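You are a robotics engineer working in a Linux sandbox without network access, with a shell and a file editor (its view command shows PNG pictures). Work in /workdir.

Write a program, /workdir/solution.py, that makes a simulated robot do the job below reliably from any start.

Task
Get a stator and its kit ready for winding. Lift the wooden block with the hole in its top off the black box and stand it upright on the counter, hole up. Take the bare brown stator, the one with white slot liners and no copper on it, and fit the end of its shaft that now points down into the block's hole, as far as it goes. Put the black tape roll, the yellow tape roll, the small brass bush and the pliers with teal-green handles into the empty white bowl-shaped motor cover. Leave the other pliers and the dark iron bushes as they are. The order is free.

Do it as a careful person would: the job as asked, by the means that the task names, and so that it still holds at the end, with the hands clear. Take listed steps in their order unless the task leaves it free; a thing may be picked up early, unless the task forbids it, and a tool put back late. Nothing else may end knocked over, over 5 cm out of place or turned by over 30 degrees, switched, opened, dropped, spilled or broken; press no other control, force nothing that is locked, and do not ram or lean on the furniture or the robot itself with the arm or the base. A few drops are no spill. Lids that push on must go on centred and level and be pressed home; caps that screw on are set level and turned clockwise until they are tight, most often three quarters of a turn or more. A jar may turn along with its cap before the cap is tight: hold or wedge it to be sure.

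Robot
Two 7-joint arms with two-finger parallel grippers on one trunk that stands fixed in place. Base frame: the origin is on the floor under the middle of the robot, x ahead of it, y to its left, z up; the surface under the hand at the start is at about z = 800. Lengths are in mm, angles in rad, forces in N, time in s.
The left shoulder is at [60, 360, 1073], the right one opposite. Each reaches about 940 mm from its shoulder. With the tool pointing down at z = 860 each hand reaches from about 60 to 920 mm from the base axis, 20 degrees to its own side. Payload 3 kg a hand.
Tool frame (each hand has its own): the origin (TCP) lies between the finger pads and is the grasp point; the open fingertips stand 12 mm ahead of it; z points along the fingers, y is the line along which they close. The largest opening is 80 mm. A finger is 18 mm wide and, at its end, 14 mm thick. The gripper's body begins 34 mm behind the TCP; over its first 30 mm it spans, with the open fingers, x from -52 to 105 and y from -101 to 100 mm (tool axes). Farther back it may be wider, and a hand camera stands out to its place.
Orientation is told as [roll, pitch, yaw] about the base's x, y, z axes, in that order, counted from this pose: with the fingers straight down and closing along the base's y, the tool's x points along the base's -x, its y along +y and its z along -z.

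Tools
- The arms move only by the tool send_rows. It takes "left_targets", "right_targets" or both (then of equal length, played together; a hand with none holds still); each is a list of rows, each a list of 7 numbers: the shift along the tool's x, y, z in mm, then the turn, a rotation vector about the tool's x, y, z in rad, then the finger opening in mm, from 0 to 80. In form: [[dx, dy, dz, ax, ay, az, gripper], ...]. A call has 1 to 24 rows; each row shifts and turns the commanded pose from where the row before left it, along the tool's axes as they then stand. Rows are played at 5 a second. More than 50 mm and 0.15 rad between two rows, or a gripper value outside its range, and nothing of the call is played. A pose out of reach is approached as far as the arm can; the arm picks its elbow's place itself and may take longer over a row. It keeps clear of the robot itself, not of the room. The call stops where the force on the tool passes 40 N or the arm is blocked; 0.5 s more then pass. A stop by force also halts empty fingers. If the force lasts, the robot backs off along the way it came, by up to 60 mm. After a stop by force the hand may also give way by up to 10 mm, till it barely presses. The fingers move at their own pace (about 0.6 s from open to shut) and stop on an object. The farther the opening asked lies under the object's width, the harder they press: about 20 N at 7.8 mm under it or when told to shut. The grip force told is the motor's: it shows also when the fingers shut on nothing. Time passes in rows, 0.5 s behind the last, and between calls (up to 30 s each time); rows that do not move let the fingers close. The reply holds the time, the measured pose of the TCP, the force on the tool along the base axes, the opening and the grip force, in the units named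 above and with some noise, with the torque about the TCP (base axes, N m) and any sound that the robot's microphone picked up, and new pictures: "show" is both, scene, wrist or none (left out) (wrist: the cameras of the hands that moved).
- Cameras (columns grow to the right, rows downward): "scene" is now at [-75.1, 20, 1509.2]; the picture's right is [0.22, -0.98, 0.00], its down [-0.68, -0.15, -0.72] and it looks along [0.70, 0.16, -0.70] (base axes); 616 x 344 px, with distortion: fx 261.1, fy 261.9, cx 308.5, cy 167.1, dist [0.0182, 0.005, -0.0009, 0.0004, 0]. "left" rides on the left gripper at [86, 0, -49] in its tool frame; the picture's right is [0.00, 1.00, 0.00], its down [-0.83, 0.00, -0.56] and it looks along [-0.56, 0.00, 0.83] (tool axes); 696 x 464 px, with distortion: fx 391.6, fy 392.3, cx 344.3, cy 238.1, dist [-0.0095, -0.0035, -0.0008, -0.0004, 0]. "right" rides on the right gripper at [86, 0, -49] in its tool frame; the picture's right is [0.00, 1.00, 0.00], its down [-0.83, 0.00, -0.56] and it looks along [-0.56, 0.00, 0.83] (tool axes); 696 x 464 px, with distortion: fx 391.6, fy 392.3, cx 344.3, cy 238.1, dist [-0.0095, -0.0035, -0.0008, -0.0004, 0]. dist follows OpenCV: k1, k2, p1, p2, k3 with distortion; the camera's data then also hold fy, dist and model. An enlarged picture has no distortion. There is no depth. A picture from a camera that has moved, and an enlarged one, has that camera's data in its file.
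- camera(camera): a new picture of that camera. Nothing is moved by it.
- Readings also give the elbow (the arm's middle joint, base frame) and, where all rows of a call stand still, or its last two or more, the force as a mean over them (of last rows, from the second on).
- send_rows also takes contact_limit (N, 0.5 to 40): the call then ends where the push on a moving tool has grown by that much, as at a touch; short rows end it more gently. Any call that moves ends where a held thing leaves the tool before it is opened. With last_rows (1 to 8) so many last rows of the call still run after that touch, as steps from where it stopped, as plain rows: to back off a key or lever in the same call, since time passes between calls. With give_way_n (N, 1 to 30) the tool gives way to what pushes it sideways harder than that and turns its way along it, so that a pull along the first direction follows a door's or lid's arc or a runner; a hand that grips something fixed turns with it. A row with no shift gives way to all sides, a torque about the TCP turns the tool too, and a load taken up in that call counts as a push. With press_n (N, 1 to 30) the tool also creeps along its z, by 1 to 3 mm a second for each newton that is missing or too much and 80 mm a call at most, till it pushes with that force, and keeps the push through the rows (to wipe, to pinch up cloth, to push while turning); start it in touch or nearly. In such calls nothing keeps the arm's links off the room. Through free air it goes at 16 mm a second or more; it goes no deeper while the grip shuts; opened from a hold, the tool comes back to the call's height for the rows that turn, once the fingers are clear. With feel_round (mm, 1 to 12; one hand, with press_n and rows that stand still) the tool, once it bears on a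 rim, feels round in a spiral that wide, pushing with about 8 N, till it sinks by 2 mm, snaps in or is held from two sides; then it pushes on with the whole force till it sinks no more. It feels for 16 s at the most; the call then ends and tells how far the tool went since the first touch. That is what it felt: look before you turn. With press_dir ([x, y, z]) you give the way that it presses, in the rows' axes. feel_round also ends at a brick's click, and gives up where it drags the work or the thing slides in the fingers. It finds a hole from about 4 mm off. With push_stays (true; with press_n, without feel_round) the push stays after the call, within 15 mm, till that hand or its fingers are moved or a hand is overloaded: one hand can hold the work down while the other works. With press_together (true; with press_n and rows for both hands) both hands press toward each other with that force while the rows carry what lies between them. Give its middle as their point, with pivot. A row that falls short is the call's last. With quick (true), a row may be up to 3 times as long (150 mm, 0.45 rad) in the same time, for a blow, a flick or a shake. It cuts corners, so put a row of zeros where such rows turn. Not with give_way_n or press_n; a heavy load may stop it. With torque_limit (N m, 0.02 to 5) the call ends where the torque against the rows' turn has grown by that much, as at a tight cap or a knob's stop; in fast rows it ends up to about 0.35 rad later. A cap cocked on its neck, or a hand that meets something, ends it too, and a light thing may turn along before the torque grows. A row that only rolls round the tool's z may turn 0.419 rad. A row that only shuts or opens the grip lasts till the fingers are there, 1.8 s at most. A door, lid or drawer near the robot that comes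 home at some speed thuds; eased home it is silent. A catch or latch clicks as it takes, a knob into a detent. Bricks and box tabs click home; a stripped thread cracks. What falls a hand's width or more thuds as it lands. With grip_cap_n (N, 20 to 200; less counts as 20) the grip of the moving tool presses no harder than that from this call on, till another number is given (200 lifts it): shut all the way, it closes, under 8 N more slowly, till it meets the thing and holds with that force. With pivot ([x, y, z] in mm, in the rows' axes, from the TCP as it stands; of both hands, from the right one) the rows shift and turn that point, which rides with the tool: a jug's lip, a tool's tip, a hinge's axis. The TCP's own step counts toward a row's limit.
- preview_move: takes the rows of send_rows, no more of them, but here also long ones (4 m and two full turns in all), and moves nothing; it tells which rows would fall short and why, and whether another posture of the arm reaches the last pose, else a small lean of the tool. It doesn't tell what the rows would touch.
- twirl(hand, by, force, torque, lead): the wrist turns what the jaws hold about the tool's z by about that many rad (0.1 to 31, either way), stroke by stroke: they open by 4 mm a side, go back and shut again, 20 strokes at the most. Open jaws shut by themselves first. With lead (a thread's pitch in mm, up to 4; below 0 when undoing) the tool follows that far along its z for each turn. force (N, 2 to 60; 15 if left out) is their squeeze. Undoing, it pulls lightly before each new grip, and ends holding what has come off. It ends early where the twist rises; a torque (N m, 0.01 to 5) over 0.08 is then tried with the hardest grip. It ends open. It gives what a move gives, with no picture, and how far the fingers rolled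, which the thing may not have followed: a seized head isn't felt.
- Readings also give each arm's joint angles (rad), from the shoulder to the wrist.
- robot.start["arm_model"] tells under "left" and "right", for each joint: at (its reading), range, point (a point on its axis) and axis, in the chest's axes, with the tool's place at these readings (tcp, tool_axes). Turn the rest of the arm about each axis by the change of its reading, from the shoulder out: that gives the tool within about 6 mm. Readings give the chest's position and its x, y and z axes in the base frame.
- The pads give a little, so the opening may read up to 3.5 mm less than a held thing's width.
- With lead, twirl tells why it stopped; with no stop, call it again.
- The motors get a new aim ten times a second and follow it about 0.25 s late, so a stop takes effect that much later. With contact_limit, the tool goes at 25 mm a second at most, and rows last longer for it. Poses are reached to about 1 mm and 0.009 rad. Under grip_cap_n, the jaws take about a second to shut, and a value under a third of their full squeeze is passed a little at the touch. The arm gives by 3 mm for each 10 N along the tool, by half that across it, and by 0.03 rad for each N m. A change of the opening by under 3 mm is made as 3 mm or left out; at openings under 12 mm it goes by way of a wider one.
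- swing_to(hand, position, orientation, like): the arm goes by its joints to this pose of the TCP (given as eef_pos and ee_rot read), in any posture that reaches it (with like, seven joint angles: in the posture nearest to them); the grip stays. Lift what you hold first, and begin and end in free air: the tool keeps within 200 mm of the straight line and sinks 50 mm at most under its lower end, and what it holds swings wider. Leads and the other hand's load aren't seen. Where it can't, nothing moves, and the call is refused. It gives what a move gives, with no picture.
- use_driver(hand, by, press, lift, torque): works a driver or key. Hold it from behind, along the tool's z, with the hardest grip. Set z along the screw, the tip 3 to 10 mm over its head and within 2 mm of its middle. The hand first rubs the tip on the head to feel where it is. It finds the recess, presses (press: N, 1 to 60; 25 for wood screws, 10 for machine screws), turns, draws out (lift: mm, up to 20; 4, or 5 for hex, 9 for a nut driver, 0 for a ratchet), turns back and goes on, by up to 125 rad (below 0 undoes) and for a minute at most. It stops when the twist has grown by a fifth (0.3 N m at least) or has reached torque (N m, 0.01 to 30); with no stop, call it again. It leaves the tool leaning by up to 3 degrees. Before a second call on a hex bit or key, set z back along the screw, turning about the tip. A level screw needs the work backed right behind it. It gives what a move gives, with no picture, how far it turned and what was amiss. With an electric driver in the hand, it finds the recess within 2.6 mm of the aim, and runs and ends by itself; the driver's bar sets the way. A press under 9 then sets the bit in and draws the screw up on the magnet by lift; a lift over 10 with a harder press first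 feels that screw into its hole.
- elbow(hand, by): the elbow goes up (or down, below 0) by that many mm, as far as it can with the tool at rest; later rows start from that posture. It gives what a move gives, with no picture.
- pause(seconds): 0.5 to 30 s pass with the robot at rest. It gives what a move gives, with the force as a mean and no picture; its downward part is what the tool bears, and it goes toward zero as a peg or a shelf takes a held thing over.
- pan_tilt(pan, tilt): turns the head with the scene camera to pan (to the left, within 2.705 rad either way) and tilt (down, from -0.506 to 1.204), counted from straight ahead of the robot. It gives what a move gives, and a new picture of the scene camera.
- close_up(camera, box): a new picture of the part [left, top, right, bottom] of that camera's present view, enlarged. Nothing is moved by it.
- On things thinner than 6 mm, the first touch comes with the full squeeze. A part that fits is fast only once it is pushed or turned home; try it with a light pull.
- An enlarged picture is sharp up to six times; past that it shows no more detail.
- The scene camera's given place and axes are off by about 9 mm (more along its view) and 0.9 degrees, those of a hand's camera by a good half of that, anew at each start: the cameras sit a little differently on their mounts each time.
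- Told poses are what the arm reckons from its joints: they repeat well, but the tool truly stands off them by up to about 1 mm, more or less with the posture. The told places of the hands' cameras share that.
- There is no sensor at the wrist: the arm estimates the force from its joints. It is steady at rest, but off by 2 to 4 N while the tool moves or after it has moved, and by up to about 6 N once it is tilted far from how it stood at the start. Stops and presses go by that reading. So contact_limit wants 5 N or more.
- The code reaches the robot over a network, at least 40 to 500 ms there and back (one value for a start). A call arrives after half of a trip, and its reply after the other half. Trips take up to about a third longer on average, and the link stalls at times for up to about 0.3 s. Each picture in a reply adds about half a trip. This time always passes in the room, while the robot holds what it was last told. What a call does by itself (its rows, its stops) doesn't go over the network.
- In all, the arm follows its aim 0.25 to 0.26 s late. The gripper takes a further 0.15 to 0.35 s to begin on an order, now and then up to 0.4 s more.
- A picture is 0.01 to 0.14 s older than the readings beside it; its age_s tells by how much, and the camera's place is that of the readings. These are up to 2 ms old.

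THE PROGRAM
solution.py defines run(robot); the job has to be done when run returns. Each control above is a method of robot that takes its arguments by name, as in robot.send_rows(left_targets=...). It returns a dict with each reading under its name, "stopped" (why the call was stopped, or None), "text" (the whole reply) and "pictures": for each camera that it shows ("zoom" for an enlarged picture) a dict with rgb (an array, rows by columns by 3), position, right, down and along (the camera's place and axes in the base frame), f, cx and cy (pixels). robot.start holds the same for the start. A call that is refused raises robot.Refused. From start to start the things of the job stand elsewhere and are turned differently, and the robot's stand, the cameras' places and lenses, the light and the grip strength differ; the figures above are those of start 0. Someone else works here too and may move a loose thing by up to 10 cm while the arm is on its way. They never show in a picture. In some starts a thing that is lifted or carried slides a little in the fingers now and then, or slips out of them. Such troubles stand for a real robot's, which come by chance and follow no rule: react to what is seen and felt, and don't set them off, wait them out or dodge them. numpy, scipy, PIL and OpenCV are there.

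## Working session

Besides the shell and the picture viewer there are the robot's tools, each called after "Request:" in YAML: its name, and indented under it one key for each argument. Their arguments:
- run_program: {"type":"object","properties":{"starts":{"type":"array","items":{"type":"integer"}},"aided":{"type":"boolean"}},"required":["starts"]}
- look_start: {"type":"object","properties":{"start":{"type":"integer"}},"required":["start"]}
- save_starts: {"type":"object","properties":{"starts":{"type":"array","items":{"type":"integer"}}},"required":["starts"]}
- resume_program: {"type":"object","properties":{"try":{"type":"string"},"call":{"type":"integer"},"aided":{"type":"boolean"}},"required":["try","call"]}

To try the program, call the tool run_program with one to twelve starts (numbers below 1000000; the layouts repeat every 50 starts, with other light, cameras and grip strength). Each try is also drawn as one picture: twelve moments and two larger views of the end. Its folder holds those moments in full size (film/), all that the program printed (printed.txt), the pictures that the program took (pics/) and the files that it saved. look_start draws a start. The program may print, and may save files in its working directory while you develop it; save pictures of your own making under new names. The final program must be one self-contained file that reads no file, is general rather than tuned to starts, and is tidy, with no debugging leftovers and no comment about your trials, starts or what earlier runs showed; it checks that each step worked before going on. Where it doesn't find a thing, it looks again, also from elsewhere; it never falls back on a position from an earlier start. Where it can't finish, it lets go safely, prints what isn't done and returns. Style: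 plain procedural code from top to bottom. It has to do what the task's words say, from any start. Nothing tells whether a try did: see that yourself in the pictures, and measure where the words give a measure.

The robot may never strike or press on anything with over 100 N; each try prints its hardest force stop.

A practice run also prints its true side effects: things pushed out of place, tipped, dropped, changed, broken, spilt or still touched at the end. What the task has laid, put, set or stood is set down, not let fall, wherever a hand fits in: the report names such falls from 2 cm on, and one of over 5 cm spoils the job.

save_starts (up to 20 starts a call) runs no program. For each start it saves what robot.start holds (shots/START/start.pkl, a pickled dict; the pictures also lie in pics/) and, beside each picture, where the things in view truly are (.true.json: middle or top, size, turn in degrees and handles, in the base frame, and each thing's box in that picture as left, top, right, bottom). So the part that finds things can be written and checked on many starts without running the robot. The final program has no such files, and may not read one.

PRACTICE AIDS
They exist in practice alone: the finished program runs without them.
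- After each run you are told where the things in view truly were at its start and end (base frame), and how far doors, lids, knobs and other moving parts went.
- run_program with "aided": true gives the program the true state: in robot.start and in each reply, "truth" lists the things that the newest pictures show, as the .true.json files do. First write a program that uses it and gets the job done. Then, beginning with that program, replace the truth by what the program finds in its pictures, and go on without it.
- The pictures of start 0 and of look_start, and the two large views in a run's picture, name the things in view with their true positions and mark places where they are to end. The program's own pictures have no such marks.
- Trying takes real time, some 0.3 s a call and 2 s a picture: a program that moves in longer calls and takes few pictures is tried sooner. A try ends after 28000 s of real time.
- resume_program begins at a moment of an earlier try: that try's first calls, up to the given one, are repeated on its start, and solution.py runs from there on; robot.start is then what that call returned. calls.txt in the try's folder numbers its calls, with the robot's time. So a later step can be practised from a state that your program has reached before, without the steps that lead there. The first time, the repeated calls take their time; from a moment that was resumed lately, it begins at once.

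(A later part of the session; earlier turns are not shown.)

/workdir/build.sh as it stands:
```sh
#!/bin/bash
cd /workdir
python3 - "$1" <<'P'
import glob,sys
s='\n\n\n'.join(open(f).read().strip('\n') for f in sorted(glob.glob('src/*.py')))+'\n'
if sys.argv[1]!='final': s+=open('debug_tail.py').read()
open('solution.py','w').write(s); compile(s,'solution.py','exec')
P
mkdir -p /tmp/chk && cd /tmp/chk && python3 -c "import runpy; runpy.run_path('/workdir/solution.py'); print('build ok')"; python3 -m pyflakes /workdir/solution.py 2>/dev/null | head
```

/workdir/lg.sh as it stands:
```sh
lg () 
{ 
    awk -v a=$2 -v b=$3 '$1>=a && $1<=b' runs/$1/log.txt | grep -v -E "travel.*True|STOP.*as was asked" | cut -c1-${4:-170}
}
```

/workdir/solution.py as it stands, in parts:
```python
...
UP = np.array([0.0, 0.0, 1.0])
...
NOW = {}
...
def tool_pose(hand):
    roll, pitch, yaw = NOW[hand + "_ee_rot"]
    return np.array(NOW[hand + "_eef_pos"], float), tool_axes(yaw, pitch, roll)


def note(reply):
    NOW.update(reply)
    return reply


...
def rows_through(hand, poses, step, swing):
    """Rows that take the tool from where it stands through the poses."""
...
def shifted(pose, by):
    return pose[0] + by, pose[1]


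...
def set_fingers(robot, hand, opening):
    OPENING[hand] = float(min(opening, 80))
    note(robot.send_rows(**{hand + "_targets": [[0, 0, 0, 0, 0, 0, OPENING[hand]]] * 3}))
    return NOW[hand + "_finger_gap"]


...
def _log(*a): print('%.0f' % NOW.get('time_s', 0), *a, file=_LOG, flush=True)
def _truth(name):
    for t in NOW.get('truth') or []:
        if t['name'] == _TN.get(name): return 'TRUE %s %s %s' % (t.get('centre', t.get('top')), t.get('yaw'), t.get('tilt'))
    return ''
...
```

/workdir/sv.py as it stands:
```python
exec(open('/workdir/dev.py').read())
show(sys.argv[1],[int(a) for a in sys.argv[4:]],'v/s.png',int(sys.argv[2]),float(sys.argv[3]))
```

```bash
cd /workdir && cat > drop_tail.py <<'P'

# DROP TEST (practice only): let go once in mid-carry, to exercise the recovery
_DROP = set(DROPLIST); _CUR = [None]; _ARM = [False]
_do2 = do_step
def do_step(robot, name):
    _CUR[0] = name; return _do2(robot, name)
_tr = travel; _mv = move
def travel(robot, hand, goal, load=None):
    _ARM[0] = hand if load is not None and _CUR[0] in _DROP else False
    r = _tr(robot, hand, goal, load); _ARM[0] = False
    return r
def move(robot, hand, poses, step=40.0, swing=0.13, **options):
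    if _ARM[0] != hand: return _mv(robot, hand, poses, step, swing, **options)
    _ARM[0] = False; _DROP.discard(_CUR[0])
    rows = rows_through(hand, poses, step, swing)[:24]
    rng = np.random.default_rng(int(abs(NOW['time_s']) * 1000))
    k = int(rng.integers(min(7, len(rows) - 4), len(rows) - 2))
    rows = rows[:k + 3]
    for r in rows[k - 1:]: r[6] = NOW[hand + '_finger_gap'] + 10
    note(robot.send_rows(**{hand + '_targets': rows})); note(robot.pause(seconds=1.0))
    _log('DROP', _CUR[0], k, _truth(_CUR[0]))
    _mv(robot, hand, [shifted(tool_pose(hand), 30 * UP)]) if False else None
    set_fingers(robot, hand, 0)
    return 'left the tool'
P
cat > drop.sh <<'P'
#!/bin/bash
cd /workdir; ./build.sh; sed "s/DROPLIST/$1/" drop_tail.py >> solution.py; [ -n "$2" ] && sed -i "s/^_ONLY = None/_ONLY = $2/" solution.py; python3 -c "compile(open('solution.py').read(),'s','exec'); print('drop ok')"
P
chmod +x drop.sh; ./drop.sh "['yellow tape','black tape','bush','pliers','block','stator']"
```

```text
build ok
drop ok
```

Request:
run_program:
  starts: [0,2,4,20,38,39]
  aided: true

```text
start 0: the program ran to its end; ended at 720 s after 345 calls; force stops 3, the hardest at 54 N; side effects: stator stand tipped; stator stand was dropped, not set down; wooden stator stand was let fall 5 cm into its place; picture: runs/018_start0/film.png
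truly, at the start (base frame, mm): wooden stator stand middle [610.0, -230.0, 905.0], turned -90.0 degrees; bare stator middle [392.0, 90.0, 866.0], turned -82.0 degrees; stator stand hole top [610.0, -230.0, 924.0], turned -90.0 degrees; insulating tape roll middle [507.0, 331.0, 809.0], turned -90.0 degrees; spare cover top [640.0, 70.0, 807.0], turned -90.0 degrees; yellow tape roll middle [490.0, 210.0, 809.0], turned -90.0 degrees; brass shaft bush middle [515.0, 21.0, 807.0], turned 117.0 degrees; teal nose pliers middle [450.0, 365.0, 808.0], turned -5.0 degrees; slate fan motor shaft middle [618.0, 505.0, 920.0], turned to 0.0 degrees (shut 0.0, open 360.0); gold fan motor shaft middle [635.0, 302.0, 879.0], turned to 0.0 degrees (shut 0.0, open 360.0); gold fan motor middle [635.0, 302.0, 833.0], turned -70.0 degrees; bottle cap middle [447.0, 647.0, 1093.0], turned -30.0 degrees; slate fan motor middle [618.0, 505.0, 833.0], turned -40.0 degrees; wound stator middle [802.0, 342.0, 879.0], turned -80.0 degrees; teal nose pliers handle middle [433.0, 388.0, 816.0], turned to 1.0 degrees (shut 0.0, open 34.0); red nose pliers middle [455.0, 395.0, 805.0], turned -15.0 degrees
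truly, at the end (base frame, mm): wooden stator stand middle [524.0, -228.0, 876.0], turned -90.0 degrees; bare stator middle [392.0, 90.0, 866.0], turned -82.0 degrees; stator stand hole top [512.0, -228.0, 891.0], turned -90.0 degrees; insulating tape roll middle [660.0, 81.0, 828.0], turned -124.0 degrees; spare cover top [638.0, 75.0, 807.0], turned -95.0 degrees; yellow tape roll middle [610.0, 89.0, 823.0], turned -16.0 degrees; brass shaft bush middle [597.0, 92.0, 836.0], turned 111.0 degrees; teal nose pliers middle [629.0, 99.0, 856.0], turned -38.0 degrees; bottle cap middle [447.0, 647.0, 1093.0], turned -30.0 degrees; water bottle middle [447.0, 647.0, 949.0], turned -30.0 degrees; slate fan motor shaft middle [618.0, 505.0, 920.0], turned to 0.0 degrees (shut 0.0, open 360.0); red nose pliers handle middle [446.0, 419.0, 805.0], turned to 2.0 degrees (shut 0.0, open 34.0); red nose pliers middle [455.0, 395.0, 805.0], turned -15.0 degrees; pink combination pliers middle [428.0, 506.0, 807.0], turned -19.0 degrees; pink combination pliers handle middle [417.0, 539.0, 807.0], turned to 5.0 degrees (shut 0.0, open 34.0)
truly, parts that move: slate fan motor shaft turns from 0 (shut) to 360 (open) degrees: 0 at the start, 0 to 0 on the way, 0 at the end; gold fan motor shaft turns from 0 (shut) to 360 (open) degrees: 0 at the start, 0 to 0 on the way, -0 at the end; teal nose pliers handle turns from 0 (shut) to 34 (open) degrees: 1 at the start, -0 to 1 on the way, 0.5 at the end; brown fan motor shaft turns from 0 (shut) to 360 (open) degrees: 0 at the start, 0 to 0 on the way, 0 at the end; red nose pliers handle turns from 0 (shut) to 34 (open) degrees: 2 at the start, 2 to 2 on the way, 2 at the end; pink combination pliers handle turns from 0 (shut) to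 34 (open) degrees: 5 at the start, 5 to 5 on the way, 5 at the end; capacitor drawer slides from 0 (shut) to 300 (open) mm: 0 at the start, 0 to 0 on the way, 0 at the end; bearing drawer slides from 0 (shut) to 300 (open) mm: 0 at the start, 0 to 0 on the way, 0 at the end
The yellow tape slipped out of the fingers.
The black tape slipped out of the fingers.
The bush slipped out of the fingers.
The block slipped out of the fingers.
The pliers slipped out of the fingers.
Not done: block, stator, yellow tape

start 2: the program ran to its end; ended at 583 s after 317 calls; force stops 1, the hardest at 40 N; side effects: stator stand tipped; spare cover was pushed out of place; wooden stator stand was let fall 3 cm into its place; picture: runs/018_start2/film.png
truly, at the start (base frame, mm): wooden stator stand middle [610.0, -230.0, 905.0], turned -90.0 degrees; bare stator middle [392.0, 90.0, 866.0], turned -82.0 degrees; stator stand hole top [610.0, -230.0, 924.0], turned -90.0 degrees; insulating tape roll middle [507.0, 331.0, 809.0], turned -90.0 degrees; spare cover top [640.0, 70.0, 807.0], turned -90.0 degrees; yellow tape roll middle [527.0, 8.0, 809.0], turned 32.0 degrees; brass shaft bush middle [524.0, 157.0, 807.0], turned 163.0 degrees; teal nose pliers middle [450.0, 365.0, 808.0], turned -5.0 degrees; brown fan motor shaft middle [799.0, -135.0, 895.0], turned to 0.0 degrees (shut 0.0, open 360.0); black ballast box middle [610.0, -230.0, 827.0], turned -90.0 degrees; gold fan motor shaft middle [635.0, 302.0, 879.0], turned to 0.0 degrees (shut 0.0, open 360.0); bottle cap middle [447.0, 647.0, 1093.0], turned -30.0 degrees; brown fan motor middle [799.0, -135.0, 842.0], turned -90.0 degrees; slate fan motor shaft middle [618.0, 505.0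, 920.0], turned to 0.0 degrees (shut 0.0, open 360.0); gold fan motor middle [635.0, 302.0, 833.0], turned -70.0 degrees; yellow screwdriver middle [435.0, 273.0, 812.0], turned 85.0 degrees
truly, at the end (base frame, mm): wooden stator stand middle [507.0, -225.0, 877.0], turned -90.0 degrees; bare stator middle [392.0, 90.0, 866.0], turned -82.0 degrees; stator stand hole top [494.0, -224.0, 891.0], turned -90.0 degrees; insulating tape roll middle [705.0, 29.0, 825.0], turned -77.0 degrees; spare cover top [684.0, 30.0, 807.0], turned -75.0 degrees; yellow tape roll middle [670.0, 65.0, 828.0], turned 107.0 degrees; brass shaft bush middle [651.0, 40.0, 819.0], turned 139.0 degrees; teal nose pliers middle [653.0, 27.0, 857.0], turned -1.0 degrees; bottle cap middle [447.0, 647.0, 1093.0], turned -30.0 degrees; water bottle middle [447.0, 647.0, 949.0], turned -30.0 degrees; slate fan motor shaft middle [618.0, 505.0, 920.0], turned to 0.0 degrees (shut 0.0, open 360.0); red nose pliers handle middle [446.0, 419.0, 805.0], turned to 2.0 degrees (shut 0.0, open 34.0); red nose pliers middle [455.0, 395.0, 805.0], turned -15.0 degrees; pink combination pliers middle [428.0, 506.0, 807.0], turned -19.0 degrees; pink combination pliers handle middle [417.0, 539.0, 807.0], turned to 5.0 degrees (shut 0.0, open 34.0); gold fan motor shaft middle [635.0, 302.0, 879.0], turned to 0.0 degrees (shut 0.0, open 360.0)
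truly, parts that move: brown fan motor shaft turns from 0 (shut) to 360 (open) degrees: 0 at the start, 0 to 0 on the way, 0 at the end; gold fan motor shaft turns from 0 (shut) to 360 (open) degrees: 0 at the start, 0 to 0 on the way, 0 at the end; slate fan motor shaft turns from 0 (shut) to 360 (open) degrees: 0 at the start, 0 to 0 on the way, 0 at the end; teal nose pliers handle turns from 0 (shut) to 34 (open) degrees: 1 at the start, -0 to 34 on the way, -0 at the end; red nose pliers handle turns from 0 (shut) to 34 (open) degrees: 2 at the start, 2 to 2 on the way, 2 at the end; pink combination pliers handle turns from 0 (shut) to 34 (open) degrees: 5 at the start, 5 to 5 on the way, 5 at the end; capacitor drawer slides from 0 (shut) to 300 (open) mm: 0 at the start, 0 to 0 on the way, 0 at the end; tool drawer slides from 0 (shut) to 300 (open) mm: 0 at the start, 0 to 0 on the way, 0 at the end
The yellow tape slipped out of the fingers.
The black tape slipped out of the fingers.
The bush slipped out of the fingers.
The block slipped out of the fingers.
The pliers slipped out of the fingers.
Not done: block, stator, yellow tape

start 4: the program ran to its end; ended at 523 s after 277 calls; force stops 0; side effects: stator stand was dropped, not set down; wooden stator stand was let fall 6 cm into its place; picture: runs/018_start4/film.png
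truly, at the start (base frame, mm): wooden stator stand middle [610.0, -230.0, 905.0], turned -90.0 degrees; bare stator middle [392.0, 90.0, 866.0], turned -82.0 degrees; stator stand hole top [610.0, -230.0, 924.0], turned -90.0 degrees; insulating tape roll middle [507.0, 331.0, 809.0], turned -90.0 degrees; spare cover top [640.0, 70.0, 807.0], turned -90.0 degrees; yellow tape roll middle [490.0, 210.0, 809.0], turned -90.0 degrees; brass shaft bush middle [566.0, -109.0, 807.0], turned 19.0 degrees; teal nose pliers middle [450.0, 365.0, 808.0], turned -5.0 degrees; gold fan motor shaft middle [635.0, 302.0, 879.0], turned to 0.0 degrees (shut 0.0, open 360.0); black ballast box middle [610.0, -230.0, 827.0], turned -90.0 degrees; slate fan motor shaft middle [618.0, 505.0, 920.0], turned to 0.0 degrees (shut 0.0, open 360.0); brown fan motor shaft middle [799.0, -135.0, 895.0], turned to 0.0 degrees (shut 0.0, open 360.0); gold fan motor middle [635.0, 302.0, 833.0], turned -70.0 degrees; wound stator middle [806.0, 151.0, 879.0], turned -80.0 degrees; wound stator middle [802.0, 342.0, 879.0], turned -80.0 degrees; bottle cap middle [447.0, 647.0, 1093.0], turned -30.0 degrees
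truly, at the end (base frame, mm): wooden stator stand middle [442.0, -227.0, 850.0], turned -91.0 degrees; bare stator middle [444.0, -227.0, 931.0], turned 163.0 degrees; stator stand hole top [442.0, -227.0, 869.0], turned -91.0 degrees; insulating tape roll middle [652.0, 88.0, 826.0], turned -85.0 degrees; spare cover top [640.0, 69.0, 807.0], turned -90.0 degrees; yellow tape roll middle [618.0, 47.0, 823.0], turned -27.0 degrees; brass shaft bush middle [599.0, 87.0, 820.0], turned -134.0 degrees; teal nose pliers middle [615.0, 71.0, 857.0], turned -19.0 degrees; bottle cap middle [447.0, 647.0, 1093.0], turned -30.0 degrees; water bottle middle [447.0, 647.0, 949.0], turned -30.0 degrees; slate fan motor shaft middle [618.0, 505.0, 920.0], turned to 0.0 degrees (shut 0.0, open 360.0); red nose pliers handle middle [446.0, 419.0, 805.0], turned to 2.0 degrees (shut 0.0, open 34.0); red nose pliers middle [455.0, 395.0, 805.0], turned -15.0 degrees; pink combination pliers middle [428.0, 506.0, 807.0], turned -19.0 degrees; pink combination pliers handle middle [417.0, 539.0, 807.0], turned to 5.0 degrees (shut 0.0, open 34.0); gold fan motor shaft middle [635.0, 302.0, 879.0], turned to 0.0 degrees (shut 0.0, open 360.0)
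truly, parts that move: gold fan motor shaft turns from 0 (shut) to 360 (open) degrees: 0 at the start, 0 to 0 on the way, 0 at the end; slate fan motor shaft turns from 0 (shut) to 360 (open) degrees: 0 at the start, 0 to 0 on the way, 0 at the end; brown fan motor shaft turns from 0 (shut) to 360 (open) degrees: 0 at the start, 0 to 0 on the way, 0 at the end; teal nose pliers handle turns from 0 (shut) to 34 (open) degrees: 1 at the start, -0 to 1 on the way, 0.2 at the end; red nose pliers handle turns from 0 (shut) to 34 (open) degrees: 2 at the start, 2 to 2 on the way, 2 at the end; pink combination pliers handle turns from 0 (shut) to 34 (open) degrees: 5 at the start, 5 to 5 on the way, 5 at the end; capacitor drawer slides from 0 (shut) to 300 (open) mm: 0 at the start, 0 to 0 on the way, 0 at the end; bearing drawer slides from 0 (shut) to 300 (open) mm: 0 at the start, 0 to 0 on the way, 0 at the end
The yellow tape slipped out of the fingers.
The black tape slipped out of the fingers.
The bush slipped out of the fingers.
The block slipped out of the fingers.
The stator slipped out of the fingers.
The pliers slipped out of the fingers.
All done.

start 20: the program ran to its end; ended at 943 s after 535 calls; force stops 8, the hardest at 50 N; side effects: none; picture: runs/018_start20/film.png
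truly, at the start (base frame, mm): wooden stator stand middle [610.0, -180.0, 905.0], turned -90.0 degrees; bare stator middle [392.0, 140.0, 866.0], turned -82.0 degrees; stator stand hole top [610.0, -180.0, 924.0], turned -90.0 degrees; insulating tape roll middle [507.0, 381.0, 809.0], turned -90.0 degrees; spare cover top [622.0, 134.0, 807.0], turned -4.0 degrees; yellow tape roll middle [490.0, 260.0, 809.0], turned -90.0 degrees; brass shaft bush middle [552.0, -19.0, 807.0], turned 20.0 degrees; teal nose pliers middle [450.0, 415.0, 808.0], turned -5.0 degrees; brown fan motor shaft middle [799.0, -85.0, 895.0], turned to 0.0 degrees (shut 0.0, open 360.0); gold fan motor shaft middle [635.0, 352.0, 879.0], turned to 0.0 degrees (shut 0.0, open 360.0); black ballast box middle [610.0, -180.0, 827.0], turned -90.0 degrees; slate fan motor shaft middle [618.0, 555.0, 920.0], turned to 0.0 degrees (shut 0.0, open 360.0); bottle cap middle [447.0, 697.0, 1093.0], turned -30.0 degrees; brown fan motor middle [799.0, -85.0, 842.0], turned -90.0 degrees; gold fan motor middle [635.0, 352.0, 833.0], turned -70.0 degrees; teal nose pliers handle middle [433.0, 438.0, 816.0], turned to 1.0 degrees (shut 0.0, open 34.0)
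truly, at the end (base frame, mm): wooden stator stand middle [450.0, -178.0, 850.0], turned -90.0 degrees; bare stator middle [451.0, -178.0, 931.0], turned 143.0 degrees; stator stand hole top [450.0, -178.0, 869.0], turned -90.0 degrees; insulating tape roll middle [666.0, 160.0, 825.0], turned 121.0 degrees; spare cover top [645.0, 158.0, 807.0], turned 12.0 degrees; yellow tape roll middle [517.0, 230.0, 809.0], turned -97.0 degrees; teal nose pliers middle [631.0, 163.0, 852.0], turned -23.0 degrees; bottle cap middle [447.0, 697.0, 1093.0], turned -30.0 degrees; slate fan motor shaft middle [618.0, 555.0, 920.0], turned to 0.0 degrees (shut 0.0, open 360.0); water bottle middle [447.0, 697.0, 949.0], turned -30.0 degrees; red nose pliers middle [455.0, 445.0, 805.0], turned -15.0 degrees; gold fan motor shaft middle [636.0, 352.0, 879.0], turned to -0.0 degrees (shut 0.0, open 360.0); red nose pliers handle middle [446.0, 469.0, 805.0], turned to 2.0 degrees (shut 0.0, open 34.0); yellow screwdriver middle [435.0, 323.0, 812.0], turned 85.0 degrees
truly, parts that move: brown fan motor shaft turns from 0 (shut) to 360 (open) degrees: 0 at the start, 0 to 0 on the way, 0 at the end; gold fan motor shaft turns from 0 (shut) to 360 (open) degrees: 0 at the start, 0 to 0 on the way, -0 at the end; slate fan motor shaft turns from 0 (shut) to 360 (open) degrees: 0 at the start, 0 to 0 on the way, 0 at the end; teal nose pliers handle turns from 0 (shut) to 34 (open) degrees: 1 at the start, 0 to 1 on the way, 0.7 at the end; red nose pliers handle turns from 0 (shut) to 34 (open) degrees: 2 at the start, 2 to 2 on the way, 2 at the end; capacitor drawer slides from 0 (shut) to 300 (open) mm: 0 at the start, 0 to 0 on the way, 0 at the end; bearing drawer slides from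 0 (shut) to 300 (open) mm: 0 at the start, 0 to 0 on the way, 0 at the end; tool drawer slides from 0 (shut) to 300 (open) mm: 0 at the start, 0 to 0 on the way, 0 at the end
The yellow tape slipped out of the fingers.
The black tape slipped out of the fingers.
The bush slipped out of the fingers.
The block slipped out of the fingers.
The stator slipped out of the fingers.
The pliers slipped out of the fingers.
Not done: yellow tape, bush, pliers

start 38: the program ran to its end; ended at 742 s after 322 calls; force stops 1, the hardest at 40 N; side effects: wooden stator stand was let fall 5 cm into its place; picture: runs/018_start38/film.png
truly, at the start (base frame, mm): wooden stator stand middle [560.0, -230.0, 905.0], turned -90.0 degrees; bare stator middle [342.0, 90.0, 866.0], turned -82.0 degrees; stator stand hole top [560.0, -230.0, 924.0], turned -90.0 degrees; insulating tape roll middle [457.0, 331.0, 809.0], turned -90.0 degrees; spare cover top [590.0, 70.0, 807.0], turned -90.0 degrees; yellow tape roll middle [440.0, 210.0, 809.0], turned -90.0 degrees; brass shaft bush middle [490.0, -63.0, 807.0], turned 45.0 degrees; teal nose pliers middle [400.0, 365.0, 808.0], turned -5.0 degrees; gold fan motor shaft middle [585.0, 302.0, 879.0], turned to 0.0 degrees (shut 0.0, open 360.0); brown fan motor shaft middle [749.0, -135.0, 895.0], turned to 0.0 degrees (shut 0.0, open 360.0); gold fan motor middle [585.0, 302.0, 833.0], turned -70.0 degrees; wound stator middle [756.0, 151.0, 879.0], turned -80.0 degrees; spare motor cover middle [590.0, 70.0, 833.0], turned -90.0 degrees; threading wire middle [643.0, 179.0, 805.0], turned -90.0 degrees; slate fan motor shaft middle [568.0, 505.0, 920.0], turned to 0.0 degrees (shut 0.0, open 360.0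); black ballast box middle [560.0, -230.0, 827.0], turned -90.0 degrees
truly, at the end (base frame, mm): wooden stator stand middle [470.0, -228.0, 876.0], turned -90.0 degrees; bare stator middle [342.0, 90.0, 866.0], turned -82.0 degrees; stator stand hole top [459.0, -228.0, 891.0], turned -90.0 degrees; insulating tape roll middle [574.0, 77.0, 827.0], turned 47.0 degrees; spare cover top [598.0, 72.0, 807.0], turned -91.0 degrees; yellow tape roll middle [624.0, 88.0, 823.0], turned -41.0 degrees; brass shaft bush middle [602.0, 41.0, 820.0], turned 75.0 degrees; teal nose pliers middle [531.0, 211.0, 835.0], turned 57.0 degrees; slate fan motor shaft middle [568.0, 505.0, 920.0], turned to 0.0 degrees (shut 0.0, open 360.0); gold fan motor shaft middle [586.0, 302.0, 879.0], turned to 0.0 degrees (shut 0.0, open 360.0); red nose pliers handle middle [396.0, 419.0, 805.0], turned to 2.0 degrees (shut 0.0, open 34.0); red nose pliers middle [405.0, 395.0, 805.0], turned -15.0 degrees; pink combination pliers middle [378.0, 506.0, 807.0], turned -19.0 degrees; pink combination pliers handle middle [367.0, 539.0, 807.0], turned to 5.0 degrees (shut 0.0, open 34.0)
truly, parts that move: gold fan motor shaft turns from 0 (shut) to 360 (open) degrees: 0 at the start, 0 to 0 on the way, 0 at the end; brown fan motor shaft turns from 0 (shut) to 360 (open) degrees: 0 at the start, 0 to 0 on the way, 0 at the end; slate fan motor shaft turns from 0 (shut) to 360 (open) degrees: 0 at the start, 0 to 0 on the way, 0 at the end; teal nose pliers handle turns from 0 (shut) to 34 (open) degrees: 1 at the start, 0 to 1 on the way, 0.1 at the end; red nose pliers handle turns from 0 (shut) to 34 (open) degrees: 2 at the start, 2 to 2 on the way, 2 at the end; pink combination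 pliers handle turns from 0 (shut) to 34 (open) degrees: 5 at the start, 5 to 5 on the way, 5 at the end; capacitor drawer slides from 0 (shut) to 300 (open) mm: 0 at the start, 0 to 0 on the way, 0 at the end; bearing drawer slides from 0 (shut) to 300 (open) mm: 0 at the start, 0 to 0 on the way, 0 at the end
The yellow tape slipped out of the fingers.
The black tape slipped out of the fingers.
The bush slipped out of the fingers.
The block slipped out of the fingers.
The pliers slipped out of the fingers.
Not done: block, stator, pliers

start 39: the program ran to its end; ended at 584 s after 266 calls; force stops 0; side effects: none; picture: runs/018_start39/film.png
truly, at the start (base frame, mm): wooden stator stand middle [610.0, -230.0, 905.0], turned -90.0 degrees; bare stator middle [392.0, 91.0, 866.0], turned -82.0 degrees; stator stand hole top [610.0, -230.0, 924.0], turned -90.0 degrees; insulating tape roll middle [507.0, 331.0, 809.0], turned -90.0 degrees; spare cover top [640.0, 70.0, 807.0], turned -90.0 degrees; yellow tape roll middle [490.0, 210.0, 809.0], turned -90.0 degrees; brass shaft bush middle [446.0, -119.0, 807.0], turned 86.0 degrees; teal nose pliers middle [450.0, 365.0, 808.0], turned -5.0 degrees; brown fan motor shaft middle [799.0, -135.0, 895.0], turned to 0.0 degrees (shut 0.0, open 360.0); black ballast box middle [610.0, -230.0, 827.0], turned -90.0 degrees; slate fan motor shaft middle [618.0, 505.0, 920.0], turned to 0.0 degrees (shut 0.0, open 360.0); bottle cap middle [447.0, 647.0, 1093.0], turned -30.0 degrees; gold fan motor shaft middle [635.0, 302.0, 879.0], turned to 0.0 degrees (shut 0.0, open 360.0); brown fan motor middle [799.0, -135.0, 842.0], turned -90.0 degrees; gold fan motor middle [635.0, 302.0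, 833.0], turned -70.0 degrees; slate fan motor middle [618.0, 505.0, 833.0], turned -40.0 degrees
truly, at the end (base frame, mm): wooden stator stand middle [495.0, -225.0, 875.0], turned -90.0 degrees; bare stator middle [392.0, 91.0, 866.0], turned -82.0 degrees; stator stand hole top [484.0, -225.0, 891.0], turned -90.0 degrees; insulating tape roll middle [629.0, 86.0, 827.0], turned -37.0 degrees; spare cover top [638.0, 67.0, 807.0], turned -93.0 degrees; yellow tape roll middle [628.0, 38.0, 823.0], turned -116.0 degrees; brass shaft bush middle [619.0, 30.0, 836.0], turned 74.0 degrees; teal nose pliers middle [622.0, 50.0, 857.0], turned 31.0 degrees; bottle cap middle [447.0, 647.0, 1093.0], turned -30.0 degrees; water bottle middle [447.0, 647.0, 949.0], turned -30.0 degrees; slate fan motor shaft middle [618.0, 505.0, 920.0], turned to 0.0 degrees (shut 0.0, open 360.0); red nose pliers handle middle [446.0, 419.0, 805.0], turned to 2.0 degrees (shut 0.0, open 34.0); red nose pliers middle [455.0, 395.0, 805.0], turned -15.0 degrees
truly, parts that move: brown fan motor shaft turns from 0 (shut) to 360 (open) degrees: 0 at the start, 0 to 0 on the way, 0 at the end; slate fan motor shaft turns from 0 (shut) to 360 (open) degrees: 0 at the start, 0 to 0 on the way, 0 at the end; gold fan motor shaft turns from 0 (shut) to 360 (open) degrees: 0 at the start, 0 to 0 on the way, 0 at the end; teal nose pliers handle turns from 0 (shut) to 34 (open) degrees: 1 at the start, 0.4 to 1.4 on the way, 1.3 at the end; red nose pliers handle turns from 0 (shut) to 34 (open) degrees: 2 at the start, 2 to 2 on the way, 2 at the end; pink combination pliers handle turns from 0 (shut) to 34 (open) degrees: 5 at the start, 5 to 5 on the way, 5 at the end; capacitor drawer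 slides from 0 (shut) to 300 (open) mm: 0 at the start, 0 to 0 on the way, 0 at the end; bearing drawer slides from 0 (shut) to 300 (open) mm: 0 at the start, 0 to 0 on the way, 0 at the end
The yellow tape slipped out of the fingers.
The black tape slipped out of the fingers.
The bush slipped out of the fingers.
The block slipped out of the fingers.
The pliers slipped out of the fingers.
Not done: block, stator, bush
```

```bash
cd /workdir && for s in 0 2 4 20 38 39; do echo "== $s"; grep -E "DROP|put_away|stand_block|seat_stator|force on the tool passed|blocked" runs/018_start$s/log.txt | cut -c1-150 | awk '{printf "%s | ", $0} END {print ""}' | sed 's/stopped in row//g; s/the force on the tool passed//g; s/the commanded pose is//g' | fold -w 4000; done
```

```text
== 0
99 DROP yellow tape 15 TRUE [613.0, 85.0, 823.0] -10.0 23 | 104 put_away [yellow tape] -> False  | 129   STOP left  2 (left hand):  its limit at 46 N (the readings [615.2,89.7,873.3] [-1.2, 0.7, 9.9] | 132 put_away [yellow tape] -> False  | 151   STOP left  2 (left hand):  its limit at 51 N (the readings [609.3,82.0,867.3] [1.2, -1.2, -1.0] | 154 put_away [yellow tape] -> False  | 175 put_away [yellow tape] -> False  | 200 put_away [yellow tape] -> False  | 216 put_away [yellow tape] -> False  | 239   STOP left  2 (left hand):  its limit at 54 N (the readings [614.1,91.5,873.2] [-0.5, 1.1, 9.3] | 243 put_away [yellow tape] -> False  | 264 DROP black tape 7 TRUE [509.0, 328.0, 809.0] -87.0 0 | 269 put_away [black tape] -> False  | 320 put_away [black tape] -> True  | 339 DROP bush 11 TRUE [528.0, 27.0, 807.0] 155.0 180 | 344 put_away [bush] -> False  | 366 put_away [bush] -> False  | 391 put_away [bush] -> False  | 441 put_away [bush] -> True  | 468 DROP block 11 TRUE [541.0, -228.0, 904.0] -89.0 17 |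 475 stand_block [] -> False  | 532 stand_block [] -> False  | 532 stand_block [] -> False  | 532 stand_block [] -> False  | 532 stand_block [] -> False  | 532 stand_block [] -> False  | 532 stand_block [] -> False  | 607 put_away [yellow tape] -> False  | 630 DROP pliers 9 TRUE [466.0, 301.0, 806.0] -19.0 180 | 635 put_away [pliers] -> False  | 702 put_away [pliers] -> True  | 
== 2
89 DROP yellow tape 9 TRUE [633.0, 106.0, 828.0] 102.0 92 | 94 put_away [yellow tape] -> False  | 152 put_away [yellow tape] -> False  | 172 DROP black tape 14 TRUE [555.0, 216.0, 811.0] -100.0 5 | 177 put_away [black tape] -> False  | 219 put_away [black tape] -> True  | 224 put_away [bush] -> False  | 249 DROP bush 8 TRUE [553.0, 141.0, 809.0] 153.0 7 | 254 put_away [bush] -> False  | 291 put_away [bush] -> True  | 316 DROP block 14 TRUE [507.0, -225.0, 877.0] -90.0 42 | 321 stand_block [] -> False  | 371 stand_block [] -> False  | 421 put_away [yellow tape] -> False  | 441 DROP pliers 13 TRUE [523.0, 259.0, 807.0] -34.0 0 | 446 put_away [pliers] -> False  | 467 put_away [pliers] -> False  | 516 put_away [pliers] -> False  | 571 put_away [pliers] -> True  | 
== 4
89 DROP yellow tape 9 TRUE [540.0, 156.0, 809.0] -98.0 0 | 94 put_away [yellow tape] -> False  | 139 put_away [yellow tape] -> True  | 156 DROP black tape 7 TRUE [510.0, 322.0, 809.0] -89.0 0 | 161 put_away [black tape] -> False  | 204 put_away [black tape] -> True  | 221 DROP bush 9 TRUE [575.0, -72.0, 807.0] 33.0 0 | 226 put_away [bush] -> False  | 269 put_away [bush] -> True  | 295 DROP block 16 TRUE [443.0, -229.0, 850.0] -91.0 0 | 300 stand_block [] -> False  | 336 stand_block [] -> True  | 362 DROP stator 9 TRUE [409.0, 38.0, 872.0] -130.0 0 | 367 seat_stator [] -> False  | 424 seat_stator [] -> True  | 444 DROP pliers 12 TRUE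 [506.0, 266.0, 812.0] -34.0 5 | 449 put_away [pliers] -> False  | 505 put_away [pliers] -> True  | 
== 20
89 DROP yellow tape 9 TRUE [517.0, 230.0, 809.0] -97.0 0 | 94 put_away [yellow tape] -> False  | 152 put_away [yellow tape] -> False  | 171 DROP black tape 17 TRUE [585.0, 241.0, 812.0] -99.0 0 | 176 put_away [black tape] -> False  | 198 put_away [black tape] -> False  | 248 put_away [black tape] -> True  | 262 DROP bush 12 TRUE [611.0, 102.0, 814.0] -116.0 180 | 267 put_away [bush] -> False  | 284 put_away [bush] -> False  | 299 put_away [bush] -> False  | 314   STOP left  2 (left hand):  its limit at 40 N (the readings [612.6,97.7,865.2] [-1.4, -0.5, 5.8] | 315   STOP left  1 (left hand):  its limit at 44 N (the readings [614.6,96.7,864.9] [0.9, -2.2, 4.2] | 318 put_away [bush] -> False  | 334 put_away [bush] -> False  | 358 put_away [bush] -> False  | 374 put_away [bush] -> False  | 397 DROP block 10 TRUE [574.0, -181.0, 905.0] -90.0 0 | 403 stand_block [] -> False  | 435 stand_block [] -> True  | 454 DROP stator 13 TRUE [468.0, 21.0, 866.0] -146.0 31 | 459 seat_stator [] -> False  | 502 seat_stator [] -> True  | 542 put_away [yellow tape] -> False  | 565   STOP left  2 (left hand):  its limit at 40 N (the readings [616.4,100.5,864.2] [-0.8, 0.5, 5.7] | 566   STOP left  1 (left hand):  its limit at 50 N (the readings [617.7,99.0,864.1] [-1.9, -1.4, 7.0] | 568 put_away [bush] -> False  | 594 put_away [bush] -> False  | 615   STOP left  2 (left hand):  its limit at 42 N (the readings [620.6,111.3,863.7] [-1.7, 1.6, 7.3] | 616   STOP left  1 (left hand):  its limit at 48 N (the readings [621.3,111.1,863.5] [-2.7, -1.7, 7.0] | 619 put_away [bush] -> False  | 634 put_away [bush] -> False  | 657 put_away [bush] -> False  | 678 put_away [bush] -> False  | 704   STOP right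  2 (right hand):  its limit at 46 N (the reading [626.9,115.1,874.5] [1.9, -1.3, 5.2] | 707 put_away [bush] -> False  | 728 DROP pliers 11 TRUE [485.0, 342.0, 820.0] -22.0 11 | 732 put_away [pliers] -> False  | 782 put_away [pliers] -> False  | 799   STOP left  1 (left hand):  its limit at 47 N (the readings [586.8,165.9,876.6] [0.2, 0.1, 3.4] | 801 put_away [pliers] -> False  | 831 put_away [pliers] -> False  | 860 put_away [pliers] -> False  | 894 put_away [pliers] -> False  | 927 put_away [pliers] -> False  | 
== 38
102 DROP yellow tape 8 TRUE [464.0, 190.0, 809.0] -102.0 0 | 108 put_away [yellow tape] -> False  | 161 put_away [yellow tape] -> True  | 170 put_away [black tape] -> False  | 201 DROP black tape 15 TRUE [521.0, 176.0, 812.0] -23.0 0 | 207 put_away [black tape] -> False  | 256 put_away [black tape] -> True  | 277 DROP bush 7 TRUE [524.0, -24.0, 809.0] 46.0 7 | 283 put_away [bush] -> False  | 331 put_away [bush] -> True  | 356 DROP block 11 TRUE [487.0, -229.0, 903.0] -91.0 13 | 362 stand_block [] -> False  | 419 stand_block [] -> False  | 455 DROP pliers 19 TRUE [532.0, 213.0, 836.0] 58.0 24 | 461 put_away [pliers] -> False  | 505 put_away [pliers] -> False  | 551 put_away [pliers] -> False  | 596 put_away [pliers] -> False  | 641 put_away [pliers] -> False  | 681 put_away [pliers] -> False  | 729 put_away [pliers] -> False  | 
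== 39
102 DROP yellow tape 17 TRUE [564.0, 140.0, 812.0] -11.0 0 | 108 put_away [yellow tape] -> False  | 156 put_away [yellow tape] -> True  | 175 DROP black tape 8 TRUE [514.0, 319.0, 809.0] -92.0 0 | 180 put_away [black tape] -> False  | 229 put_away [black tape] -> True  | 251 DROP bush 18 TRUE [616.0, 31.0, 835.0] 81.0 157 | 257 put_away [bush] -> False  | 322 put_away [bush] -> False  | 349 DROP block 13 TRUE [495.0, -225.0, 875.0] -90.0 35 | 356 stand_block [] -> False  | 415 stand_block [] -> False  | 474 put_away [bush] -> False  | 497 DROP pliers 20 TRUE [572.0, 184.0, 809.0] 6.0 2 | 502 put_away [pliers] -> False  | 572 put_away [pliers] -> True  | 
```

```bash
cd /workdir && source lg.sh; lg 018_start20 89 153 200; echo; lg 018_start20 728 835 220; echo; lg 018_start38 455 552 240
```

```text
89 DROP yellow tape 9 TRUE [517.0, 230.0, 809.0] -97.0 0
91 set_fingers [left,0] -> 0.00 [549.5,191.1,939.3] F[-2.30,-1.30,-0.40] gap 0.0
91 travel [left,[[608.1,122.4,923.0],rpy[0.00,0.00,-2.44]]] -> False [549.5,191.1,939.3] F[-2.30,-1.30,-0.40] gap 0.0
93   FREE yellow tape roll [517.0,230.0,809.0] -97.0 0
93 set_fingers [left,54] -> 53.8 [549.5,191.1,939.3] F[-2.20,-1.40,-0.40] gap 53.8
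94 put_away [yellow tape] -> False 
108 find [[view16,view18],yellow tape] -> None TRUE [517.0, 230.0, 809.0] -97.0 0
152 find [[view19,view30],yellow tape] -> None TRUE [517.0, 230.0, 809.0] -97.0 0
152 take [yellow tape] -> None 
152 put_away [yellow tape] -> False 
152 plan_grasp [black tape] -> [0.54,left,-0.79,-0.15,0] 

728 DROP pliers 11 TRUE [485.0, 342.0, 820.0] -22.0 11
729 set_fingers [left,0] -> 0.00 [475.3,311.5,987.6] F[-0.60,-0.60,-0.40] gap 0.0
729 travel [left,[[600.4,151.3,923.0],rpy[0.00,0.00,-1.00]]] -> False [475.3,311.5,987.6] F[-0.60,-0.60,-0.40] gap 0.0
731   FREE teal nose pliers [485.0,342.0,820.0] -22.0 11
731 set_fingers [left,22] -> 22.1 [475.3,311.5,987.5] F[-0.60,-0.60,-0.40] gap 22.1
732 put_away [pliers] -> False 
742 find [[view143,view145],pliers] -> {score=0.87 at=[445.0,368.0,810.8] yaw=-0.37 pitch=-0.22 roll=-0.01 spread=0.00} TRUE [485.0, 342.0, 820.0] -22.0 11
742 plan_grasp [pliers] -> [0.14,left,0.00,0.00,1] 
746 find_again [view146,pliers] -> {score=0.78 at=[445.7,367.8,810.5] yaw=-0.37 pitch=-0.21 roll=-0.00 spread=0.00} TRUE [485.0, 342.0, 820.0] -22.0 11
748 find_again [view147,pliers] -> {score=0.83 at=[446.2,368.0,810.6] yaw=-0.38 pitch=-0.21 roll=-0.00 spread=0.00} TRUE [485.0, 342.0, 820.0] -22.0 11
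752 feel_to [left,[[453.7,386.8,812.5],rpy[0.00,0.00,-0.38]],7] -> 0.50 [453.3,387.0,812.7] F[-1.30,-0.30,0.30] gap 21.4
754 set_fingers [left,0] -> 11.1 [453.3,387.1,812.7] F[-0.80,-0.10,0.10] gap 11.1
754 take [pliers] -> left 
754 plan_berth [left,pliers] -> [[588.7,188.9,877.8],rpy[0.00,0.74,-0.70]] 
759   SLID teal nose pliers [-46.3,-28.0,-8.5] [-47.2,-27.4,-3.98] -40.0 9 [628.0,106.0,926.0]
759 find [[view148],cover] -> {score=0.32 at=[643.0,158.0,863.0]} TRUE [646.0, 156.0, 807.0] 10.0 None
759 plan_berth [left,pliers] -> [[601.2,205.9,877.8],rpy[0.00,0.74,-0.52]] 
761 find [[view149],cover] -> {score=0.24 at=[644.0,158.0,863.0]} TRUE [646.0, 156.0, 807.0] 10.0 None
767   SLID teal nose pliers [-47.2,-27.4,-3.98] [-48.8,-25.0,-4.5] -30.0 32 [625.0,164.0,856.0]
768 feel_to [left,[[602.2,205.9,865.8],rpy[0.00,0.74,-0.52]],6] -> 19.3 [603.8,205.0,885.0] F[-0.40,-2.80,1.60] gap 10.3
770   FREE teal nose pliers [632.0,164.0,852.0] -26.0 20
770 set_fingers [left,17.3] -> 17.2 [602.9,206.2,884.8] F[-1.80,-2.90,1.10] gap 17.2
772 set_fingers [left,25.3] -> 25.2 [604.3,204.7,890.9] F[-2.10,-2.50,0.90] gap 25.2
775 set_fingers [left,28.3] -> 28.3 [604.2,204.8,917.3] F[-0.50,-2.60,1.20] gap 28.3
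778 find [[view150],cover] -> {score=0.32 at=[645.0,156.5,863.0]} TRUE [645.0, 157.0, 807.0] 10.0 None
780 travel [left,[[552.2,84.2,1175.3],rpy[0.00,0.19,1.20]]] -> False [666.4,168.7,998.4] F[-2.00,-1.90,2.60] gap 80.0
781 travel [left,[[544.5,187.8,1164.8],rpy[0.00,0.34,0.00]]] -> False [664.7,168.8,1005.4] F[-2.40,-2.20,1.90] gap 80.0
782 travel [left,[[552.2,291.4,1175.3],rpy[0.00,0.19,-1.20]]] -> False [663.2,169.6,1015.4] F[-3.20,-2.00,2.50] gap 80.0
782 find [[view151,view153],pliers] -> {score=0.70 at=[592.9,189.7,845.4] yaw=-0.39 pitch=-0.50 roll=0.16 spread=0.08} TRUE [632.0, 164.0, 852.0] -26.0 20
782 lies_in_cover [left,pliers,[592.4,187.8,883.4]] -> False 
782 put_away [pliers] -> False 
782 plan_grasp [pliers] -> [13.0,left,0.00,0.00,-1] 
793 find_again [view154,pliers] -> {score=0.48 at=[603.6,196.7,844.8] yaw=-0.77 pitch=-0.46 roll=0.15 spread=0.08} TRUE [632.0, 164.0, 852.0] -26.0 20
795 find_again [view155,pliers] -> None TRUE [632.0, 164.0, 852.0] -26.0 20
797   MOVED insulating tape roll [666.0,161.0,825.0] [666.0,158.0,828.0] 119.0 18 
799   STOP left stopped in row 1 (left hand): the force on the tool passed its limit at 47 N (the readings [586.8,165.9,876.6] [0.2, 0.1, 3.4]
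800 set_fingers [left,22] -> 22.1 [586.9,166.0,876.6] F[-1.60,0.10,4.8] gap 22.1
801 take [pliers] -> None 
801 put_away [pliers] -> False 
811 find [[view156,view158],pliers] -> {score=0.64 at=[593.9,188.3,867.4] yaw=-0.45 pitch=0.37 roll=0.05 spread=0.03} TRUE [631.0, 164.0, 852.0] -23.0 20
811 plan_grasp [pliers] -> [11.9,left,0.00,0.00,-1] 
821 find_again [view159,pliers] -> {score=0.56 at=[594.4,188.5,867.4] yaw=-0.44 pitch=0.36 roll=0.05 spread=0.02} TRUE [631.0, 164.0, 852.0] -23.0 20
823 find_again [view160,pliers] -> {score=0.90 at=[593.9,189.3,867.4] yaw=-0.44 pitch=0.37 roll=0.05 spread=0.01} TRUE [631.0, 164.0, 852.0] -23.0 20
828 feel_to [left,[[584.8,169.4,866.2],rpy[0.00,0.37,-0.43]],7] -> 10.4 [584.5,169.3,876.6] F[0.20,-1.50,1.80] gap 21.6
830 set_fingers [left,22] -> 21.6 [584.4,169.3,876.7] F[-0.40,-1.20,1.80] gap 21.6
831 take [pliers] -> None 
831 put_away [pliers] -> False 

455 DROP pliers 19 TRUE [532.0, 213.0, 836.0] 58.0 24
457 set_fingers [right,0] -> 0.00 [537.9,129.0,1002.9] F[0.20,-0.20,-0.20] gap 0.0
457 travel [right,[[604.2,46.5,923.0],rpy[0.00,0.00,1.62]]] -> False [537.9,129.0,1002.9] F[0.20,-0.20,-0.20] gap 0.0
459   FREE teal nose pliers [532.0,213.0,836.0] 58.0 24
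459 set_fingers [right,22] -> 22.0 [537.9,129.0,1002.9] F[0.20,-0.20,-0.30] gap 22.0
461 put_away [pliers] -> False 
476 find [[view65,view67],pliers] -> {score=0.84 at=[500.0,180.6,814.8] yaw=1.01 pitch=-0.45 roll=-0.00 spread=0.00} TRUE [532.0, 213.0, 836.0] 58.0 24
476 plan_grasp [pliers] -> [10.0,right,0.00,0.00,1] 
492 find_again [view68,pliers] -> {score=0.82 at=[500.5,182.5,815.0] yaw=1.01 pitch=-0.44 roll=-0.00 spread=0.00} TRUE [532.0, 213.0, 836.0] 58.0 24
495 find_again [view69,pliers] -> {score=0.84 at=[501.9,184.1,815.1] yaw=1.01 pitch=-0.44 roll=-0.00 spread=0.01} TRUE [532.0, 213.0, 836.0] 58.0 24
502 feel_to [right,[[483.7,194.0,815.2],rpy[0.00,-0.00,1.01]],7] -> 11.4 [483.8,194.4,826.6] F[0.80,0.20,2.00] gap 21.7
504 set_fingers [right,22] -> 21.7 [483.8,194.3,826.8] F[0.40,0.30,3.90] gap 21.7
505 take [pliers] -> None 
505 put_away [pliers] -> False 
521 find [[view70,view72],pliers] -> {score=0.84 at=[499.6,180.4,815.0] yaw=1.00 pitch=-0.44 roll=-0.01 spread=0.00} TRUE [531.0, 213.0, 835.0] 58.0 24
521 plan_grasp [pliers] -> [11.6,right,0.00,0.00,-1] 
539 find_again [view73,pliers] -> {score=0.82 at=[499.7,182.3,815.2] yaw=1.00 pitch=-0.44 roll=-0.01 spread=0.00} TRUE [531.0, 213.0, 835.0] 58.0 24
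542 find_again [view74,pliers] -> {score=0.76 at=[500.2,183.2,815.1] yaw=1.02 pitch=-0.43 roll=-0.01 spread=0.00} TRUE [531.0, 213.0, 835.0] 58.0 24
548 feel_to [right,[[517.4,171.6,815.6],rpy[0.00,-0.01,1.01]],7] -> 12.2 [517.6,172.7,827.7] F[0.20,0.70,0.10] gap 22.4
549   MOVED yellow tape roll [618.0,89.0,823.0] [622.0,88.0,823.0] -42.0 24 
549 set_fingers [right,22] -> 22.4 [517.6,172.2,828.1] F[-2.30,0.00,2.00] gap 22.4
551 take [pliers] -> None 
551 put_away [pliers] -> False 
```

```bash
cd /workdir && python3 sv.py 018_start20 3 0.7 16 17 18 && cp v/s.png v/s1.png && python3 sv.py 018_start38 3 0.7 65 66 67 && python3 -c "
import cv2,numpy as np
cv2.imwrite('v/s.png',np.vstack([cv2.imread('v/s1.png'),cv2.imread('v/s.png')]))"; grep -n "" runs/018_start20/calls.txt | awk '$0 ~ /77[0-9]\.|78[0-2]\./' | cut -c1-200 | head -20
```

```text
446:446 770.0 s send_rows
447:447 770.8 s send_rows
448:448 772.4 s send_rows
449:449 773.6 s send_rows
450:450 774.8 s send_rows
451:451 778.1 s send_rows
452:452 778.2 s camera
453:453 779.9 s send_rows
454:454 780.1 s camera
455:455 781.0 s send_rows
456:456 781.1 s camera
457:457 782.1 s send_rows
458:458 782.2 s camera
```

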